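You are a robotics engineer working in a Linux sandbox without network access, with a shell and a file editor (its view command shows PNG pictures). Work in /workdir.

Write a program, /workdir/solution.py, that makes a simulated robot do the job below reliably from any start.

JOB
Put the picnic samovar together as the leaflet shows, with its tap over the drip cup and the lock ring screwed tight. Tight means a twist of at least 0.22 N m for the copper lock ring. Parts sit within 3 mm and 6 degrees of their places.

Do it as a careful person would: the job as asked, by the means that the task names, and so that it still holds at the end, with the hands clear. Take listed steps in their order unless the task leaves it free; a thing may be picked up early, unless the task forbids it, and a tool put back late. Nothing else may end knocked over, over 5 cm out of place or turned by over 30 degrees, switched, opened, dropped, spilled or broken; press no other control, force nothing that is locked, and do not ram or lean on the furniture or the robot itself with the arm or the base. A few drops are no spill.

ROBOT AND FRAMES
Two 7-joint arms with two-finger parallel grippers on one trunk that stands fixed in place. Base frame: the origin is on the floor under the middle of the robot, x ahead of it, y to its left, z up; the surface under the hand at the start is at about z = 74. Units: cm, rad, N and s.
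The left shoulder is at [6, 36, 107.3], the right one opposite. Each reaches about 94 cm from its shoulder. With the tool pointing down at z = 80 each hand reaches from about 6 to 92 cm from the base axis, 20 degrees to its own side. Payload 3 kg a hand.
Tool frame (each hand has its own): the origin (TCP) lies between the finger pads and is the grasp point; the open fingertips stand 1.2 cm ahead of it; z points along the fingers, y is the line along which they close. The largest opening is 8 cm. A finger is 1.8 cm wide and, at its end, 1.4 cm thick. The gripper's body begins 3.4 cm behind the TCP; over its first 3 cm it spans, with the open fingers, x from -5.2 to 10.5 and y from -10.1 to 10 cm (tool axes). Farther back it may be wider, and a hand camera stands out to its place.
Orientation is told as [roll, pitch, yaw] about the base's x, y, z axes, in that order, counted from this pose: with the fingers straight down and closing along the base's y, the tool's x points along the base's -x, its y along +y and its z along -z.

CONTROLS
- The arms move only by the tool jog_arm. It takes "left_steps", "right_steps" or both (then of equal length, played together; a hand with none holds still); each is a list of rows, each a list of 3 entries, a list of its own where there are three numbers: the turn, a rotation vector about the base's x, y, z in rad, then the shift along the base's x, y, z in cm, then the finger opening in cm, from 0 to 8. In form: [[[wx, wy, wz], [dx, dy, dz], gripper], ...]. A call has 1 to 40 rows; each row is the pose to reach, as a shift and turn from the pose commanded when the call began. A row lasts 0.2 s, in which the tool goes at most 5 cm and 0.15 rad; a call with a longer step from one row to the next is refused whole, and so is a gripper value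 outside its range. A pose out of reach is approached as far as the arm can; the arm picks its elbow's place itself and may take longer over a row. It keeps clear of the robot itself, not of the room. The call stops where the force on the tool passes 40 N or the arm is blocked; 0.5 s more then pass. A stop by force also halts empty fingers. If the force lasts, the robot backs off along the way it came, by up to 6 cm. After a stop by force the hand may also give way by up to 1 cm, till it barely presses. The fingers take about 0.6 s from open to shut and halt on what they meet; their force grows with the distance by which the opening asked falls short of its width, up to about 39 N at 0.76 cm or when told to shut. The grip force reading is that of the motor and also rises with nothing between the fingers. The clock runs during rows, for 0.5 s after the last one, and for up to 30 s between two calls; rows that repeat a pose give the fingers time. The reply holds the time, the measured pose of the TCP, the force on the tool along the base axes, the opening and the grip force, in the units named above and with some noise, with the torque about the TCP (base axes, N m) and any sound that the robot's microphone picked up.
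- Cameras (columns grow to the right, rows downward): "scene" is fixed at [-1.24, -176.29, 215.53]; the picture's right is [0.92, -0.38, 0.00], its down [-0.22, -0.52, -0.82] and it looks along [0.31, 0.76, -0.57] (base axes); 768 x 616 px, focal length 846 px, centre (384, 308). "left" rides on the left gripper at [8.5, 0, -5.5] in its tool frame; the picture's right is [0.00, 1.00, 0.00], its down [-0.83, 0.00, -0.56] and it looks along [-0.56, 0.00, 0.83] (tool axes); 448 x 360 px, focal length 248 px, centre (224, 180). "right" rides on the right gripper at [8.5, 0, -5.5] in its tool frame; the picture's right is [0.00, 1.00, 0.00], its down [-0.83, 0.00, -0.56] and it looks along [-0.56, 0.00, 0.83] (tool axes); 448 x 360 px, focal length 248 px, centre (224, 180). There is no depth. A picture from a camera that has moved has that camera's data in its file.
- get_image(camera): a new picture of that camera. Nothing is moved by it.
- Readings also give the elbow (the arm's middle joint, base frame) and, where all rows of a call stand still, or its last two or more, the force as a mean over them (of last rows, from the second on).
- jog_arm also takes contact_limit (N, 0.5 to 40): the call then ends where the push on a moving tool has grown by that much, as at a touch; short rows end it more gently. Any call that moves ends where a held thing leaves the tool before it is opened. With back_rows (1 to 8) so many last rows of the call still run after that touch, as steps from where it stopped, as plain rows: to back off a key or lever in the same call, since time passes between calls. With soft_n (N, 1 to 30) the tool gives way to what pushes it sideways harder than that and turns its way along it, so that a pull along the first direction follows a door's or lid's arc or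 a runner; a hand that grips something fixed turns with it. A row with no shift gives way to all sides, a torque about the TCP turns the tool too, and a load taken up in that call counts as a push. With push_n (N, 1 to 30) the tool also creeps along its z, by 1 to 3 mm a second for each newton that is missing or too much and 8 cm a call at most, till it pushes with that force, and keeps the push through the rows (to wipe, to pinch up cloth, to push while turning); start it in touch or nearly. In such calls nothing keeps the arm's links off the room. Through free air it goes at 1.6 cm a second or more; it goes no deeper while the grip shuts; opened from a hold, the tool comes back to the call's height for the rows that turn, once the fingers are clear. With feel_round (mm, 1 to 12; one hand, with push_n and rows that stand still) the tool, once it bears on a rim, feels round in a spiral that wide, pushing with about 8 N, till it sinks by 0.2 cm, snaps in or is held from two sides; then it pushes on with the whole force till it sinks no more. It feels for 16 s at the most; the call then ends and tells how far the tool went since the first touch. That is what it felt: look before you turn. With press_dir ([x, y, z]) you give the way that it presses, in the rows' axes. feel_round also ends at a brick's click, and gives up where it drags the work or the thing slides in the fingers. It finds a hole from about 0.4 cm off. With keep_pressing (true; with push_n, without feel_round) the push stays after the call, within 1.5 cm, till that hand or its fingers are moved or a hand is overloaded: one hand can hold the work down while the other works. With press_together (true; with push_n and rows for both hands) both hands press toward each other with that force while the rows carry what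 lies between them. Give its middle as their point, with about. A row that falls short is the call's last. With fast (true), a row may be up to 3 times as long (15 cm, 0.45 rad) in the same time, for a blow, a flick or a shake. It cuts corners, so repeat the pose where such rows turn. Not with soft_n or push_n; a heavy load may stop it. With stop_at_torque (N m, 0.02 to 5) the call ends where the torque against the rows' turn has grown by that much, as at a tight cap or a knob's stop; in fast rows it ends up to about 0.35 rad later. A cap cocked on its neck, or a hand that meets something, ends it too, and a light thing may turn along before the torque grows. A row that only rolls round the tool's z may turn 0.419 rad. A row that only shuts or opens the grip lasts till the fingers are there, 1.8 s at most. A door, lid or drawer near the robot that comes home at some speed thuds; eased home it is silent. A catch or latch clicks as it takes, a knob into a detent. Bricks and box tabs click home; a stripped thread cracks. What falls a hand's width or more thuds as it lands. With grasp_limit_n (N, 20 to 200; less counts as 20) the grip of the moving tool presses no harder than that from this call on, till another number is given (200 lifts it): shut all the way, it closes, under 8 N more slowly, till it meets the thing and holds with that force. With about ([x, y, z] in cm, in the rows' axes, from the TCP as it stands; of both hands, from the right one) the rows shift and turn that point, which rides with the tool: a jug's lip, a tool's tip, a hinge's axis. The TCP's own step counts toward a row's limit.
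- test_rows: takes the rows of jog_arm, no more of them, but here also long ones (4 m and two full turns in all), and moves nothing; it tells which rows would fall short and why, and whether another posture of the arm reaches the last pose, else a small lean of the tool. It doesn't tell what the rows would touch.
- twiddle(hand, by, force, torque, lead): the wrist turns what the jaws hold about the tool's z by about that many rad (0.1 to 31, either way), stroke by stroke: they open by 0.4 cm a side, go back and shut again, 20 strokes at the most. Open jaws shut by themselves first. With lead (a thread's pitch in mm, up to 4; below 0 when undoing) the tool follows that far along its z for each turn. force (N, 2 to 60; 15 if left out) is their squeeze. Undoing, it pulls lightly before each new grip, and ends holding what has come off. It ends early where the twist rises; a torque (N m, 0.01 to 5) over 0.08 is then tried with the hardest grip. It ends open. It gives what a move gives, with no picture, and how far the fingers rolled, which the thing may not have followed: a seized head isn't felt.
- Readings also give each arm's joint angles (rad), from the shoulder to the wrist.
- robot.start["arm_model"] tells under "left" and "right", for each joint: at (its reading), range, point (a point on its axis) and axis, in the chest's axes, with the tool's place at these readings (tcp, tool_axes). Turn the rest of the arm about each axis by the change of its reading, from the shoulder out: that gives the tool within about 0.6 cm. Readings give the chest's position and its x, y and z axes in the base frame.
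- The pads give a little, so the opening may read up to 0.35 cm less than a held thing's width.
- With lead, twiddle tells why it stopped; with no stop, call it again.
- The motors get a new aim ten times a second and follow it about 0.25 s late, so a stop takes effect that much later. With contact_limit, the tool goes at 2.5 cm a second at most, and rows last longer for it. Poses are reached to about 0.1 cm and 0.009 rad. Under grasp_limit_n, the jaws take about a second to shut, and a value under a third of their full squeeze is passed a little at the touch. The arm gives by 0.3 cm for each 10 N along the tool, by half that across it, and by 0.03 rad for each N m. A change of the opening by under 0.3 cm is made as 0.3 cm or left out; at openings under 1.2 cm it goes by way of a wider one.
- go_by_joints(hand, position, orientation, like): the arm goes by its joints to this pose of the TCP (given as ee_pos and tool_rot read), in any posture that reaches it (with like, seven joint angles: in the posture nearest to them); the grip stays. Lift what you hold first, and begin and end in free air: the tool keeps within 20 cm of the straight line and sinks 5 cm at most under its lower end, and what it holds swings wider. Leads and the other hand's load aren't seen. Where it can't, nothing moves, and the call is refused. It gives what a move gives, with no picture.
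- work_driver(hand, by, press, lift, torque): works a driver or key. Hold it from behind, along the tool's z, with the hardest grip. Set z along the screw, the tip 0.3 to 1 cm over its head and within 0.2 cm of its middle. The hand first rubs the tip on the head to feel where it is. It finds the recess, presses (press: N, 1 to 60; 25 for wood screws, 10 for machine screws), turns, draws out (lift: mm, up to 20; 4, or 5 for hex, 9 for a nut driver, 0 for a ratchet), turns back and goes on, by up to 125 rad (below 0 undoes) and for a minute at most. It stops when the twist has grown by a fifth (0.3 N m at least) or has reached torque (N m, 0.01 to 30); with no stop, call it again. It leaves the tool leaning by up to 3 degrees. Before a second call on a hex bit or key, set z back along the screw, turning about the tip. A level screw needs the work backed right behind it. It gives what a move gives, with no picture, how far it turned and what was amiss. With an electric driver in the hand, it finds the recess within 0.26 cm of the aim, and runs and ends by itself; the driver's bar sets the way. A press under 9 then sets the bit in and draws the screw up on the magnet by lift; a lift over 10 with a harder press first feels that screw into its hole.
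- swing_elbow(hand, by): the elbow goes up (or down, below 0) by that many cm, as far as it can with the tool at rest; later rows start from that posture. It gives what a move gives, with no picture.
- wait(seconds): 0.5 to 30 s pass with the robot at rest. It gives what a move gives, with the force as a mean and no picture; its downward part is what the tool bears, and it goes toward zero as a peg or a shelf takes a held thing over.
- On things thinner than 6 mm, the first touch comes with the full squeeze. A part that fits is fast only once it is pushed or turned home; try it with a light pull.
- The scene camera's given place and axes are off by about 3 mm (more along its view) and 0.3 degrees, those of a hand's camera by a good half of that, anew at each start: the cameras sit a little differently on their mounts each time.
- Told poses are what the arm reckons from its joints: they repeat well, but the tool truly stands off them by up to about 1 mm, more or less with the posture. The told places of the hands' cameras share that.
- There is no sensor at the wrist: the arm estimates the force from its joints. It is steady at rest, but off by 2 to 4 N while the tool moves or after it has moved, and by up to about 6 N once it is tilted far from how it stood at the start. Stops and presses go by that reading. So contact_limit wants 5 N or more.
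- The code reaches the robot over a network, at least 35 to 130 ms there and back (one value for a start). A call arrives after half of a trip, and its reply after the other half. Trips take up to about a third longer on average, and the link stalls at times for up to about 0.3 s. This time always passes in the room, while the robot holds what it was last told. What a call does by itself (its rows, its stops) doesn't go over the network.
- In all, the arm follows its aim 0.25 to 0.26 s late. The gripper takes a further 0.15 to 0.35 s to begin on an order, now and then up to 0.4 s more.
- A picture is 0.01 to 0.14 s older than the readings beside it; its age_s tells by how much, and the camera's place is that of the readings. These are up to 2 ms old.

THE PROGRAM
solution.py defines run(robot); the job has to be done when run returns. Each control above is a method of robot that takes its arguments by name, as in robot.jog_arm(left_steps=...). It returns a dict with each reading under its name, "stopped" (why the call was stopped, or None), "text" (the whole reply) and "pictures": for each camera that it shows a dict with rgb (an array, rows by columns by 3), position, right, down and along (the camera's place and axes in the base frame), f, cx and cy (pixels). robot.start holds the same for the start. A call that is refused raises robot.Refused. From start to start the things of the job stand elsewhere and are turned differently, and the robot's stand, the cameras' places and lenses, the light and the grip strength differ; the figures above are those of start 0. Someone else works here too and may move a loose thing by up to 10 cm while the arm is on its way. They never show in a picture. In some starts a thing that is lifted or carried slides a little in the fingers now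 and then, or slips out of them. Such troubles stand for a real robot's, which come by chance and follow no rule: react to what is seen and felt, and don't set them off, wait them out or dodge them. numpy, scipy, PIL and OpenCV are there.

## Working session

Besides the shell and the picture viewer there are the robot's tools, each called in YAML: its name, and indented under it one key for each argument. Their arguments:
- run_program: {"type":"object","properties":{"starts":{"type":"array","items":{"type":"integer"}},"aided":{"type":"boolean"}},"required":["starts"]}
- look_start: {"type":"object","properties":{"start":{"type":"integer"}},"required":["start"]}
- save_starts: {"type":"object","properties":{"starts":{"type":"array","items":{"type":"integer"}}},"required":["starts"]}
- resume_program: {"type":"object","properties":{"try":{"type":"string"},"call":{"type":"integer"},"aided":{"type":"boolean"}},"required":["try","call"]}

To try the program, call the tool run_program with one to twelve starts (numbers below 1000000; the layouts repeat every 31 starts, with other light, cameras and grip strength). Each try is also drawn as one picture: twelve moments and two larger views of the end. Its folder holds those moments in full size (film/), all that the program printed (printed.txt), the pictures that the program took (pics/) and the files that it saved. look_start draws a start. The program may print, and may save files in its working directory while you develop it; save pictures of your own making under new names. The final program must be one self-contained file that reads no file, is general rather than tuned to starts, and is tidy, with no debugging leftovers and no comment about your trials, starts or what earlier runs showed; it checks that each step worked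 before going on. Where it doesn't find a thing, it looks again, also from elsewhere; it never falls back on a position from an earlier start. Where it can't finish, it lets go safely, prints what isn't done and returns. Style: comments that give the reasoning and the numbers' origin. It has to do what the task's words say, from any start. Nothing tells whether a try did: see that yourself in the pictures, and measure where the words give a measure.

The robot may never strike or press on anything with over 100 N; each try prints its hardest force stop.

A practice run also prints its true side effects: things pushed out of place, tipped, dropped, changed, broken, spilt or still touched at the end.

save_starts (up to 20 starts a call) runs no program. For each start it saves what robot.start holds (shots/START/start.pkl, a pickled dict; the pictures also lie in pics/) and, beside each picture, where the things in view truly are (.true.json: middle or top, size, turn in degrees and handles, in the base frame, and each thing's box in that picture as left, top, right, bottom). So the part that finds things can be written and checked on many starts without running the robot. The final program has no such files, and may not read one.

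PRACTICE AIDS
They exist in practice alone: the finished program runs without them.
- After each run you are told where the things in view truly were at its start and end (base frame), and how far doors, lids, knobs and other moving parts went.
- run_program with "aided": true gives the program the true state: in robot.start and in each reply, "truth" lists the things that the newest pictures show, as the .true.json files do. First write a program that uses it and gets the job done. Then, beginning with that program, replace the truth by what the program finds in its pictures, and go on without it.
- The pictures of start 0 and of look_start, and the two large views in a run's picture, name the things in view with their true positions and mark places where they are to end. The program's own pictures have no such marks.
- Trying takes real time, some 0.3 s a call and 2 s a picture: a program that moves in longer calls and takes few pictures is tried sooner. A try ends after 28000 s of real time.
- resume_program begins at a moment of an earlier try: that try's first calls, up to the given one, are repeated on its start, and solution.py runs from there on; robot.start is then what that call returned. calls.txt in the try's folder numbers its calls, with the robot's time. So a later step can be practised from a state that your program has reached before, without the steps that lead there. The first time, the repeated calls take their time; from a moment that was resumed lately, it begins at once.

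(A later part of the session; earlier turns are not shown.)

```bash
cd /workdir && wc -l src/*.py && cat src/a_head.py src/b_geom.py src/c_parts.py
```

```text
    12 src/a_head.py
   306 src/b_geom.py
   121 src/c_parts.py
   381 src/d_sight.py
   131 src/e_arm.py
   448 src/f_table.py
   589 src/g_job.py
  1988 total
"""Assembles the picnic samovar (draft header)."""
import collections
import contextlib
import copy
import functools
import itertools

import cv2
import numpy as np
from scipy.ndimage import gaussian_filter
from scipy.spatial.transform import Rotation

# ---------------------------------------------------------------- frames

UP = np.array([0.0, 0.0, 1.0])
TOOL_DOWN = np.diag([-1.0, 1.0, -1.0])  # tool axes at roll = pitch = yaw = 0


def frame(at=(0, 0, 0), axes=np.eye(3)):
    """A pose as a 4 x 4 matrix."""
    pose = np.eye(4)
    pose[:3, :3], pose[:3, 3] = axes, at
    return pose


def turn(vector):
    return Rotation.from_rotvec(vector).as_matrix()


def turn_vector(axes):
    return Rotation.from_matrix(axes).as_rotvec()


def upright(x, y, z, heading=0.0):
    return frame((x, y, z), turn(UP * heading))


def tool_at(at, yaw=0.0, pitch=0.0, roll=0.0):
    """A pose of the tool; a pitch below zero points the fingers ahead, away from the camera."""
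    return frame(at, Rotation.from_euler("xyz", [roll, pitch, yaw]).as_matrix() @ TOOL_DOWN)


def shifted(pose, by):
    """The pose moved along the base axes."""
    return frame(pose[:3, 3] + by, pose[:3, :3])


def at_height(pose, z):
    return shifted(pose, UP * (z - pose[2, 3]))


def carry(pose, points):
    return np.asarray(points, float) @ pose[:3, :3].T + pose[:3, 3]


def inverse(pose):
    return frame(-pose[:3, 3] @ pose[:3, :3], pose[:3, :3].T)


def heading_of(pose):
    return np.arctan2(pose[1, 0] - pose[0, 1], pose[0, 0] + pose[1, 1])


def tilt_of(pose):
    return np.arccos(np.clip(pose[2, 2], -1, 1))


def lean_of(tool):
    return np.pi - tilt_of(tool)


def wrap(angle):
    return (angle + np.pi) % (2 * np.pi) - np.pi


def thinned(count, most):
    return np.linspace(0, count - 1, min(count, most)).astype(int)


def unit(vectors):
    return vectors / np.maximum(np.linalg.norm(vectors, axis=-1, keepdims=True), 1e-9)


# ---------------------------------------------------------------- solids

class Solid:
    """A flat outline, spun round z (as radius, height) or, with span, pulled along z.

    It tells the distance to its surface, for clearances and for what hides what, and the
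    edges that it shows to a camera.
    """
    CELL = 0.025    # cm a cell of the distance table, a tenth of the thinnest wall
    BORDER = 1.0    # cm of table round the outline
    SPACING = 0.25  # cm between edge points, some four pixels in a close view
    CREASE = 0.5    # rad: a flatter corner shows as an edge only in profile

    def __init__(self, outline, span=None, pose=np.eye(4), colour=None):
        corners = np.array(outline, float)
        ahead = np.roll(corners, -1, 0)
        if (corners[:, 0] * ahead[:, 1] - corners[:, 1] * ahead[:, 0]).sum() < 0:
            corners = corners[::-1]
        self.corners, self.span, self.pose, self.colour = corners, span, pose, colour
        self.sides = np.roll(corners, -1, 0) - corners
        self.normals = unit(self.sides[:, ::-1] * [1, -1])
        self.sharp = (self.normals * np.roll(self.normals, 1, 0)).sum(1) < np.cos(self.CREASE)
        low, high = corners.min(0), corners.max(0)
        if span is None:
            self.box = np.array([[-high[0], -high[0], low[1]], [high[0], high[0], high[1]]])
        else:
            self.box = np.array([[*low, span[0]], [*high, span[1]]])
        self.origin = low - self.BORDER
        self.table = None

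    def _make_table(self):
        size = np.ceil((self.corners.max(0) + self.BORDER - self.origin) / self.CELL).astype(int)
        outlines = [self.corners]
        if self.span is None:  # with its mirror image, so that the axis is no surface
            outlines.append(self.corners * [-1, 1])
        inside = np.zeros(size[::-1], np.uint8)
        for outline in outlines:
            cv2.fillPoly(inside, [np.int32((outline - self.origin) / self.CELL * 16)], 1, shift=4)
        self.table = self.CELL * (cv2.distanceTransform(1 - inside, cv2.DIST_L2, 5)
                                  - cv2.distanceTransform(inside, cv2.DIST_L2, 5)).T

    def _distance(self, local):
        if self.table is None:
            self._make_table()
        x, y, z = local[..., 0], local[..., 1], local[..., 2]
        a, b = (np.hypot(x, y), z) if self.span is None else (x, y)
        a, b = (a - self.origin[0]) / self.CELL + 0.5, (b - self.origin[1]) / self.CELL + 0.5
        i, j = np.clip(a, 0, self.table.shape[0] - 1), np.clip(b, 0, self.table.shape[1] - 1)
        gap = self.table[i.astype(int), j.astype(int)] + 0.7 * self.CELL * np.hypot(a - i, b - j)
        if self.span is not None:
            gap = np.maximum(gap, np.maximum(self.span[0] - z, z - self.span[1]))
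        return gap

    def distance(self, points):
        """Signed distance of points in the part's frame, below zero inside."""
        return self._distance(carry(inverse(self.pose), points))

    def hides(self, points, eye):
        """Which of the points lie behind this solid, seen from the eye."""
        back = inverse(self.pose)
        start, eye = carry(back, points), carry(back, eye)
        way = unit(eye - start) + 1e-9
        limits = (self.box[:, None] - start) / way
        # The first 0.1 cm are skipped, as an edge point lies on its own solid.
        enter = np.maximum(limits.min(0).max(1), 0.1)
        leave = np.minimum(limits.max(0).min(1), np.linalg.norm(eye - start, axis=1))
        hidden = np.zeros(len(start), bool)
        hit = np.flatnonzero(leave > enter)
        if len(hit):
            length = (leave - enter)[hit]
            steps = enter[hit, None] + length[:, None] * np.linspace(0, 1, int(length.max() / 0.15) + 3)
            along = start[hit, None] + steps[..., None] * way[hit, None]
            hidden[hit] = self._distance(along).min(1) < -0.05
        return hidden

    def _line(self, a, b, profile):
        count = max(1, int(round(np.linalg.norm(b - a) / self.SPACING)))
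        points = a + (np.arange(count)[:, None] + 0.5) / count * (b - a)
        return points, np.tile(unit(b - a), (count, 1)), np.full(count, profile)

    def _spun_edges(self, eye):
        reach, bearing = max(np.hypot(*eye[:2]), 1e-6), np.arctan2(eye[1], eye[0])
        for k, (r, z) in enumerate(self.corners):
            if r > 0:
                count = max(12, int(2 * np.pi * r / self.SPACING))
                angle = np.arange(count) * 2 * np.pi / count
                out = reach * np.cos(angle - bearing) - r
                one, two = (n[0] * out + n[1] * (eye[2] - z) > 0 for n in self.normals[[k - 1, k]])
                keep = (one != two) | (one & self.sharp[k])
                c, s = np.cos(angle[keep]), np.sin(angle[keep])
                yield np.c_[r * c, r * s, z + 0 * c], np.c_[-s, c, 0 * c], (one != two)[keep]
            # A cone's flank shows its profile where the line of sight grazes it.
            (nr, nz), (r2, z2) = self.normals[k], self.corners[k] + self.sides[k]
            if nr > 0.05 and abs(graze := (r - nz * (eye[2] - z) / nr) / reach) < 1:
                for angle in bearing + np.arccos(graze) * np.array([-1, 1]):
                    c, s = np.cos(angle), np.sin(angle)
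                    yield self._line(np.array([r * c, r * s, z]), np.array([r2 * c, r2 * s, z2]), True)

    def _pulled_edges(self, eye):
        front = ((eye[:2] - self.corners) * self.normals).sum(1) > 0
        ends = (self.span[0], eye[2] < self.span[0]), (self.span[1], eye[2] > self.span[1])
        for k, corner in enumerate(self.corners):
            for z, seen in ends:
                if seen or front[k]:
                    yield self._line(np.r_[corner, z], np.r_[corner + self.sides[k], z], seen != front[k])
            if front[k] != front[k - 1] or (front[k] and self.sharp[k]):
                yield self._line(np.r_[corner, self.span[0]], np.r_[corner, self.span[1]], front[k] != front[k - 1])

    def edges(self, eye):
        """Points, directions and in-profile flags of the edges that face the eye."""
        eye = carry(inverse(self.pose), eye)
        pieces = list(self._spun_edges(eye) if self.span is None else self._pulled_edges(eye))
        if not pieces:
            return np.zeros((0, 3)), np.zeros((0, 3)), np.zeros(0, bool)
        points, ways, profile = (np.concatenate(column) for column in zip(*pieces))
        return carry(self.pose, points), ways @ self.pose[:3, :3].T, profile

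    @functools.cache
    def skin(self, spacing):
        """Points spread over the surface, with their outward normals."""
        points, normals = [], []
        for corner, side, normal in zip(self.corners, self.sides, self.normals):
            count = int(np.linalg.norm(side) / spacing) + 1
            for a, b in corner + np.arange(count)[:, None] / count * side:
                if self.span is None:
                    angle = np.linspace(0, 2 * np.pi, int(2 * np.pi * a / spacing) + 1, endpoint=False)
                    c, s = np.cos(angle), np.sin(angle)
                    points.append(np.c_[a * c, a * s, b + 0 * c])
                    normals.append(np.c_[normal[0] * c, normal[0] * s, normal[1] + 0 * c])
                else:
                    z = np.linspace(*self.span, int((self.span[1] - self.span[0]) / spacing) + 2)
                    points.append(np.c_[a + 0 * z, b + 0 * z, z])
                    normals.append(np.tile([*normal, 0], (len(z), 1)))
        if self.span is not None:
            grid = np.array(list(itertools.product(
                *(np.arange(low + spacing / 2, high, spacing) for low, high in self.box.T[:2])))).reshape(-1, 2)
            for z, side in zip(self.span, (-1, 1)):
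                face = np.c_[grid, np.full(len(grid), z)]
                points.append(face[self._distance(face) <= 1e-6])
                normals.append(np.tile(UP * side, (len(points[-1]), 1)))
        return carry(self.pose, np.concatenate(points)), np.concatenate(normals) @ self.pose[:3, :3].T


def spun(outline, colour, x=0.0):
    return Solid(outline, pose=frame((x, 0, 0)), colour=colour)


def block(x, y, z, colour=None):
    return Solid([(x[0], y[0]), (x[1], y[0]), (x[1], y[1]), (x[0], y[1])], z, colour=colour)


def slab(outline, x, colour=None):
    """An outline in (y, z), pulled along x."""
    return Solid(outline, x, frame(axes=np.roll(np.eye(3), 1, 0)), colour)


def tube(path, radius, colour):
    """Round rods from point to point."""
    rods = []
    for a, b in zip(np.array(path[:-1], float), np.array(path[1:], float)):
        length = np.linalg.norm(b - a)
        axes = Rotation.align_vectors([b - a], [UP])[0].as_matrix()
        rods.append(Solid([(0, 0), (radius, 0), (radius, length), (0, length)], pose=frame(a, axes), colour=colour))
    return rods


def mirrored(half):
    """An outline from its half with y >= 0."""
    return half + [(x, -y) for x, y in half[::-1] if y > 0]


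class Shape:
    """A rigid thing made of solids."""
    SIDE_STEP = (0.35, 0.2)  # rad; the outline hardly changes within half of that

    def __init__(self, *solids):
        self.solids = solids
        ends = np.concatenate([carry(s.pose, list(itertools.product(*s.box.T))) for s in solids])
        self.middle = (ends.min(0) + ends.max(0)) / 2
        self.radius, self.top = np.linalg.norm(ends - self.middle, axis=1).max(), ends[:, 2].max()
        self.round = all(s.span is None and np.allclose(s.pose, np.eye(4)) for s in solids)

    @staticmethod
    def joined(things):
        """One shape of several (shape, pose)."""
        solids = [(copy.copy(solid), pose) for shape, pose in things for solid in shape.solids]
        for solid, pose in solids:
            solid.pose = pose @ solid.pose
        return Shape(*(solid for solid, _ in solids))

    def distance(self, points):
        return np.min([solid.distance(points) for solid in self.solids], 0)

    def hides(self, points, eye):
        way = unit(points - eye)
        grazing = np.linalg.norm(np.cross(way, self.middle - eye), axis=1) < self.radius
        hidden = np.zeros(len(points), bool)
        for solid in self.solids * bool(grazing.any()):
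            rest = grazing & ~hidden
            hidden[rest] = solid.hides(points[rest], eye)
        return hidden

    def edges(self, eye):
        points, ways, profile = (np.concatenate(c) for c in zip(*(s.edges(eye) for s in self.solids)))
        seen = ~self.hides(points, eye)
        return points[seen], ways[seen], profile[seen]

    def side_of(self, eyes):
        """From which side each eye sees the shape, in steps of SIDE_STEP round it and up."""
        x, y, z = (eyes - self.middle).T
        return np.rint(np.c_[np.arctan2(y, x), np.arctan2(z, np.hypot(x, y))] / self.SIDE_STEP).astype(int)

    @functools.cache
    def outline_from(self, side):
        """A few of the edge points seen from that side, at the 35 cm of a view over the table."""
        bearing, rise = np.multiply(side, self.SIDE_STEP)
        way = np.array([np.cos(bearing) * np.cos(rise), np.sin(bearing) * np.cos(rise), np.sin(rise)])
        points, ways, _ = self.edges(self.middle + 35 * way)
        every = int(self.radius / 2.5) + 1
        return points[::every], ways[::every]

    @functools.cache
    def sketch_from(self, side):
        """The same as one array, with an equal count of points from every side."""
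        outline = np.array(self.outline_from(side))
        return outline[:, np.linspace(0, outline.shape[1] - 1, 64).astype(int)]

    @functools.cache
    def skin(self, spacing=0.5):
        """Points spread over the surface, their normals and their materials."""
        skins = [solid.skin(spacing) for solid in self.solids]
        colours = [s.colour for s, (points, _) in zip(self.solids, skins) for _ in points]
        return (*(np.concatenate(column) for column in zip(*skins)), np.array(colours))


# ---------------------------------------------------------------- the parts
# Sizes were measured in close pictures. Each part's origin is on its axis, at its underside;
# x points away from the tap, and y to the side of the pot's spout.

BRASS, COPPER, IRON, CHINA, WOOD, ENAMEL = range(6)

SHAPES = {
    "foot": Shape(
        Solid(mirrored([(6.06, 3.88), (5.76, 4.85), (5.24, 5.7), (4.42, 6.19), (3.44, 6.48), (-4.0, 6.46),
                        (-12.49, 4.48), (-13.41, 4.03), (-14.19, 3.13), (-14.47, 2.03)]), (0, 0.35), colour=BRASS),
        spun([(2.27, 0.35), (2.49, 0.35), (2.49, 0.75), (2.27, 0.75)], BRASS, x=-11.0),
        block((-4.05, -2.45), (-3.95, 3.95), (0.35, 2.3), BRASS),
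        block((2.45, 4.05), (-3.95, 3.95), (0.35, 2.3), BRASS),
        block((-4.1, 4.1), (-4.0, 4.0), (2.3, 2.73), BRASS),
        spun([(0, 2.73), (3.39, 2.73), (3.39, 2.97), (2.34, 3.62), (3.1, 4.6), (3.2, 6.0), (2.74, 6.0), (2.76, 4.6),
              (0, 4.6)], BRASS)),
    "cup": Shape(
        spun([(0, 0), (1.95, 0), (2.03, 0.74), (2.77, 1.26), (2.85, 2.6), (2.58, 2.6), (2.51, 1.31), (1.79, 0.59),
              (0, 0.59)], BRASS)),
    "drawer": Shape(
        Solid(mirrored([(0, 2.12), (1.73, 2.12), (1.73, 1.9), (0.25, 1.9)]), (0, 6.55),
              frame(axes=np.roll(np.eye(3), 2, 0)), IRON),
        *(block((-1.9, 1.9), y, (0.25, 1.73), IRON) for y in ((0, 0.22), (6.33, 6.55))),
        block((-2.67, 2.67), (-0.26, 0), (0, 1.95), BRASS), block((-0.58, 0.58), (-2.78, -0.26), (0.14, 1.9), WOOD)),
    "grate": Shape(
        spun([(0, 0), (2.6, 0), (2.6, 0.5), (0.56, 0.5), (0.56, 2.65), (0.42, 2.8), (0, 2.8)], IRON)),
    "tank": Shape(
        spun([(0, 0), (2.58, 0), (2.62, 0.7), (4.73, 2.56), (5.31, 3.56), (5.43, 7.05), (5.61, 9.63), (5.05, 11.2),
              (4.61, 11.2), (4.61, 4.0), (1.9, 3.0), (1.9, 15.8), (1.55, 15.8), (1.55, 3.0), (0, 3.0)], BRASS),
        spun([(0, 2.2), (0.98, 2.2), (0.98, 4.6), (0.65, 4.6), (0.58, 2.6), (0, 2.6)], BRASS, x=-8.51),
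        *tube([(-5.0, 0, 3.39), (-7.6, 0, 3.39)], 0.5, BRASS),
        *tube([(-9.4, 0, 3.39), (-10.5, 0, 3.39), (-11.0, 0, 2.9), (-11.0, 0, 1.55)], 0.36, BRASS),
        *(rod for y in (-1, 1) for rod in tube([(-2.37, 7.8 * y, 9.62), (2.37, 7.8 * y, 9.62)], 0.63, WOOD)),
        *(rod for y in (-1, 1) for x in (-2.0, 2.0)
          for rod in tube([(x, 5.2 * y, 7.9), (x, 6.9 * y, 8.1), (x, 7.7 * y, 9.3)], 0.25, BRASS))),
    "key": Shape(
        spun([(0, 0), (0.5, 0), (0.5, 2.0), (0.74, 2.07), (0.41, 2.61), (0, 2.61)], BRASS),
        slab([(0.5, 2.55), (1.28, 3.61), (1.1, 4.57), (0, 5.18), (-1.1, 4.57), (-1.28, 3.61), (-0.5, 2.55)],
             (-0.24, 0.24), BRASS)),
    "lid": Shape(
        spun([(1.95, 0), (4.5, 0), (4.5, 0.5), (5.2, 0.5), (5.2, 0.77), (2.5, 1.48), (2.5, 2.6), (1.95, 2.6)], BRASS)),
    "ring": Shape(
        spun([(1.94, 0), (2.77, 0), (2.77, 1.2), (1.94, 1.2)], COPPER)),
    "crown": Shape(
        spun([(2.0, 0), (2.33, 0), (2.29, 1.74), (2.88, 2.21), (2.9, 3.1), (2.43, 3.1), (2.2, 2.2), (1.73, 2.2),
              (1.75, 1.37), (2.0, 1.37)], BRASS)),
    "pot": Shape(
        spun([(0, 0), (2.08, 0), (2.13, 1.02), (3.37, 1.93), (3.69, 3.01), (3.47, 3.99), (2.22, 5.1), (2.2, 5.87),
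              (1.82, 5.87), (1.82, 2.0), (0, 2.0)], CHINA),
        *tube([(0, 3.5, 2.63), (0, 4.95, 3.1), (0, 5.5, 4.7), (0, 6.25, 5.55)], 0.41, CHINA),
        *tube([(0, -3.1, 4.43), (0, -4.8, 4.82), (0, -5.68, 4.17), (0, -5.35, 2.75), (0, -3.5, 2.1)], 0.34, CHINA)),
    "cover": Shape(
        spun([(0, 0), (1.66, 0), (1.7, 0.6), (2.2, 0.6), (2.25, 0.89), (0.55, 1.5), (0, 1.5)], CHINA),
        spun([(0, 1.5), (0.5, 1.5), (0.67, 1.75), (0.68, 2.68), (0.4, 3.0), (0, 3.0)], BRASS)),
}
FOOT_BODY = Shape(*SHAPES["foot"].solids[2:])  # without the plate, on which a fallen part may lie
STAND = Shape(spun([(0.6, 0), (1.2, 0), (1.2, 1.2), (0.6, 1.2)], WOOD))  # holds the key upright on its tray
KEY_IN_STAND = Shape(*SHAPES["key"].solids, *STAND.solids)
TRAY_HALF = np.array([15.5, 13.5])
TRAY = Shape(
    block((-15.2, 15.2), (-13.2, 13.2), (0, 0.6), ENAMEL),
    *(block(sorted((14.9 * x, 15.5 * x)), (-13.5, 13.5), (0, 1.4), ENAMEL) for x in (-1, 1)),
    *(block((-15.5, 15.5), sorted((12.9 * y, 13.5 * y)), (0, 1.4), ENAMEL) for y in (-1, 1)))

# on, seat: the part that it goes on, and where in that part's frame. entry: from where, counted from
# the seat, it slides in. hold: the grasp point. opening, width: of the fingers, round it and on it.
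# closing: the tool's yaws against the part that suit its faces. alike: the turns that change nothing.
# cants: tips of the closing line. The key's bow has seven sides and rolls between level pads; tipped
# by the slope of a side, one pad lies on that side and the other on the corner opposite.
Part = collections.namedtuple("Part", "on seat entry hold opening width closing alike cants", defaults=[(0,)])
ANY, HALF, ONE = np.arange(24) * np.pi / 12, np.array([0, np.pi]), np.zeros(1)
# The foot's weight lies toward the cup's end, and would tip it round pads that close across it.
LENGTHWISE = ANY[np.abs(np.sin(ANY)) > 0.8]
PARTS = {  # in the leaflet's order
    "foot": Part(None, None, UP * 0.3, (0, 0, 5.8), 8.0, 6.36, LENGTHWISE, ONE),
    "cup": Part("foot", (-10.98, 0, 0.4), UP * 0.35, (0, 0, 2.3), 7.6, 5.6, ANY, ANY),
    "drawer": Part("foot", (0, -4.05, 0.4), np.array([0, -7.2, 0]), (0, -1.75, 1.4), 3.5, 1.2, ONE + np.pi / 2, ONE),
    "grate": Part("foot", (0, 0, 4.6), UP * 1.4, (0, 0, 2.85), 2.3, 1.12, ANY, ANY),
    "tank": Part("foot", (0, 0, 5.2), UP * 0.8, (0, 0, 14.3), 6.5, 3.8, ANY, ONE),
    "key": Part("tank", (-8.51, 0, 2.6), UP * 2.0, (0, 0, 3.75), 4.5, 2.46, HALF, HALF, (-0.18, 0.18)),
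    "lid": Part("tank", (0, 0, 10.7), UP * 5.1, (0, 0, 2.85), 7.5, 4.93, ANY, ANY),
    "ring": Part("tank", (0, 0, 13.9), UP * 1.9, (0, 0, 1.35), 7.5, 5.57, ANY, ANY),
    "crown": Part("tank", (0, 0, 14.5), UP * 1.3, (0, 0, 2.6), 7.6, 5.74, ANY, ANY),
    "pot": Part("crown", (0, 0, 2.2), UP * 0.9, (0, 0, 6.4), 6.4, 4.45, ANY, ONE),
    "cover": Part("pot", (0, 0, 5.2), UP * 0.6, (0, 0, 2.9), 3.5, 1.29, ANY, ANY),
}
# Where a part that has fallen over can be pinched: the point, the width there, and the yaw of the closing
# line against the part, which also turns the point; None where any yaw will do.
WAISTS = {
    "cup": [((0, 0, 2.0), 5.62, None)],
    "drawer": [((-1.6, 0, 1.0), 1.18, np.pi / 2), ((1.5, 0, 0.9), 4.24, np.pi / 2), ((5.3, 0, 0.9), 4.24, np.pi / 2)],
    "grate": [((0, 0, 2.0), 1.12, None), ((0, 0, 0.25), 5.2, None)],
    "tank": [((0, 0, 14.5), 3.8, None)],
    "key": [((0, 0, 3.9), 2.46, 0)],
    "lid": [((0, 0, 2.1), 4.95, None), ((0, 3.57, 0.6), 3.25, None), ((0, -3.57, 0.6), 3.25, None)],
    "ring": [((0, 0, 0.6), 5.55, None)],
    "crown": [((0, 0, 2.6), 5.76, None)],
    "pot": [((0, 0, 5.9), 4.43, None), ((0, 0, 3.1), 7.36, None)],
    "cover": [((0, 0, 2.4), 1.32, None), ((0, 0, 0.75), 4.45, None)],
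}
LOOKALIKES = ("cup", "ring", "crown")  # all round, 5.6 to 5.8 cm wide and of a warm colour
RING_TRAVEL = 0.6  # from where its thread begins till it bears on the lid
RING_PITCH = 0.2   # a turn, right-handed
HANDLE, HANDLE_LENGTH = (0, 7.8, 9.62), 5.66  # the middle of the tank's left handle; its length between the pads

# The hand in the tool's frame, from the task's figures and from the other hand's pictures.
FINGER = Shape(slab([(0, 1.2), (1.4, 1.2), (1.4, -0.35), (2.6, -2.1), (2.6, -3.4), (1.3, -3.4), (1.6, -2.1),
                     (0.75, -0.6), (0, -0.6)], (-0.9, 0.9)))
PAD_EDGES = np.array([[(0.75, 0.3, 1.04), (0.75, 0.78, 1.04)], [(0.75, 1.025, 0.94), (0.75, 1.025, -0.52)],
                      [(0.65, 0.775, -0.62), (-0.65, 0.775, -0.62)], [(-0.75, 0.25, -0.62), (-0.75, 0.68, -0.62)]])
PALM = Shape(
    block((-2.1, 2.1), (-10.3, 10.3), (-11.0, -3.4)), block((-5.2, -2.1), (-1.4, 1.4), (-8.0, -4.5)),
    block((7.9, 10.6), (-1.3, 1.3), (-8.1, -5.1)), block((2.1, 7.9), (-1.0, 1.0), (-10.0, -7.0)),
    spun([(0, -27.0), (6.0, -27.0), (4.4, -10.5), (0, -10.5)], None))


def fingers(tool, opening):
    """Both fingers, as (shape, pose)."""
    return [(FINGER, tool @ upright(0, 0, 0, half) @ frame((0, opening / 2, 0))) for half in (0, np.pi)]
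```

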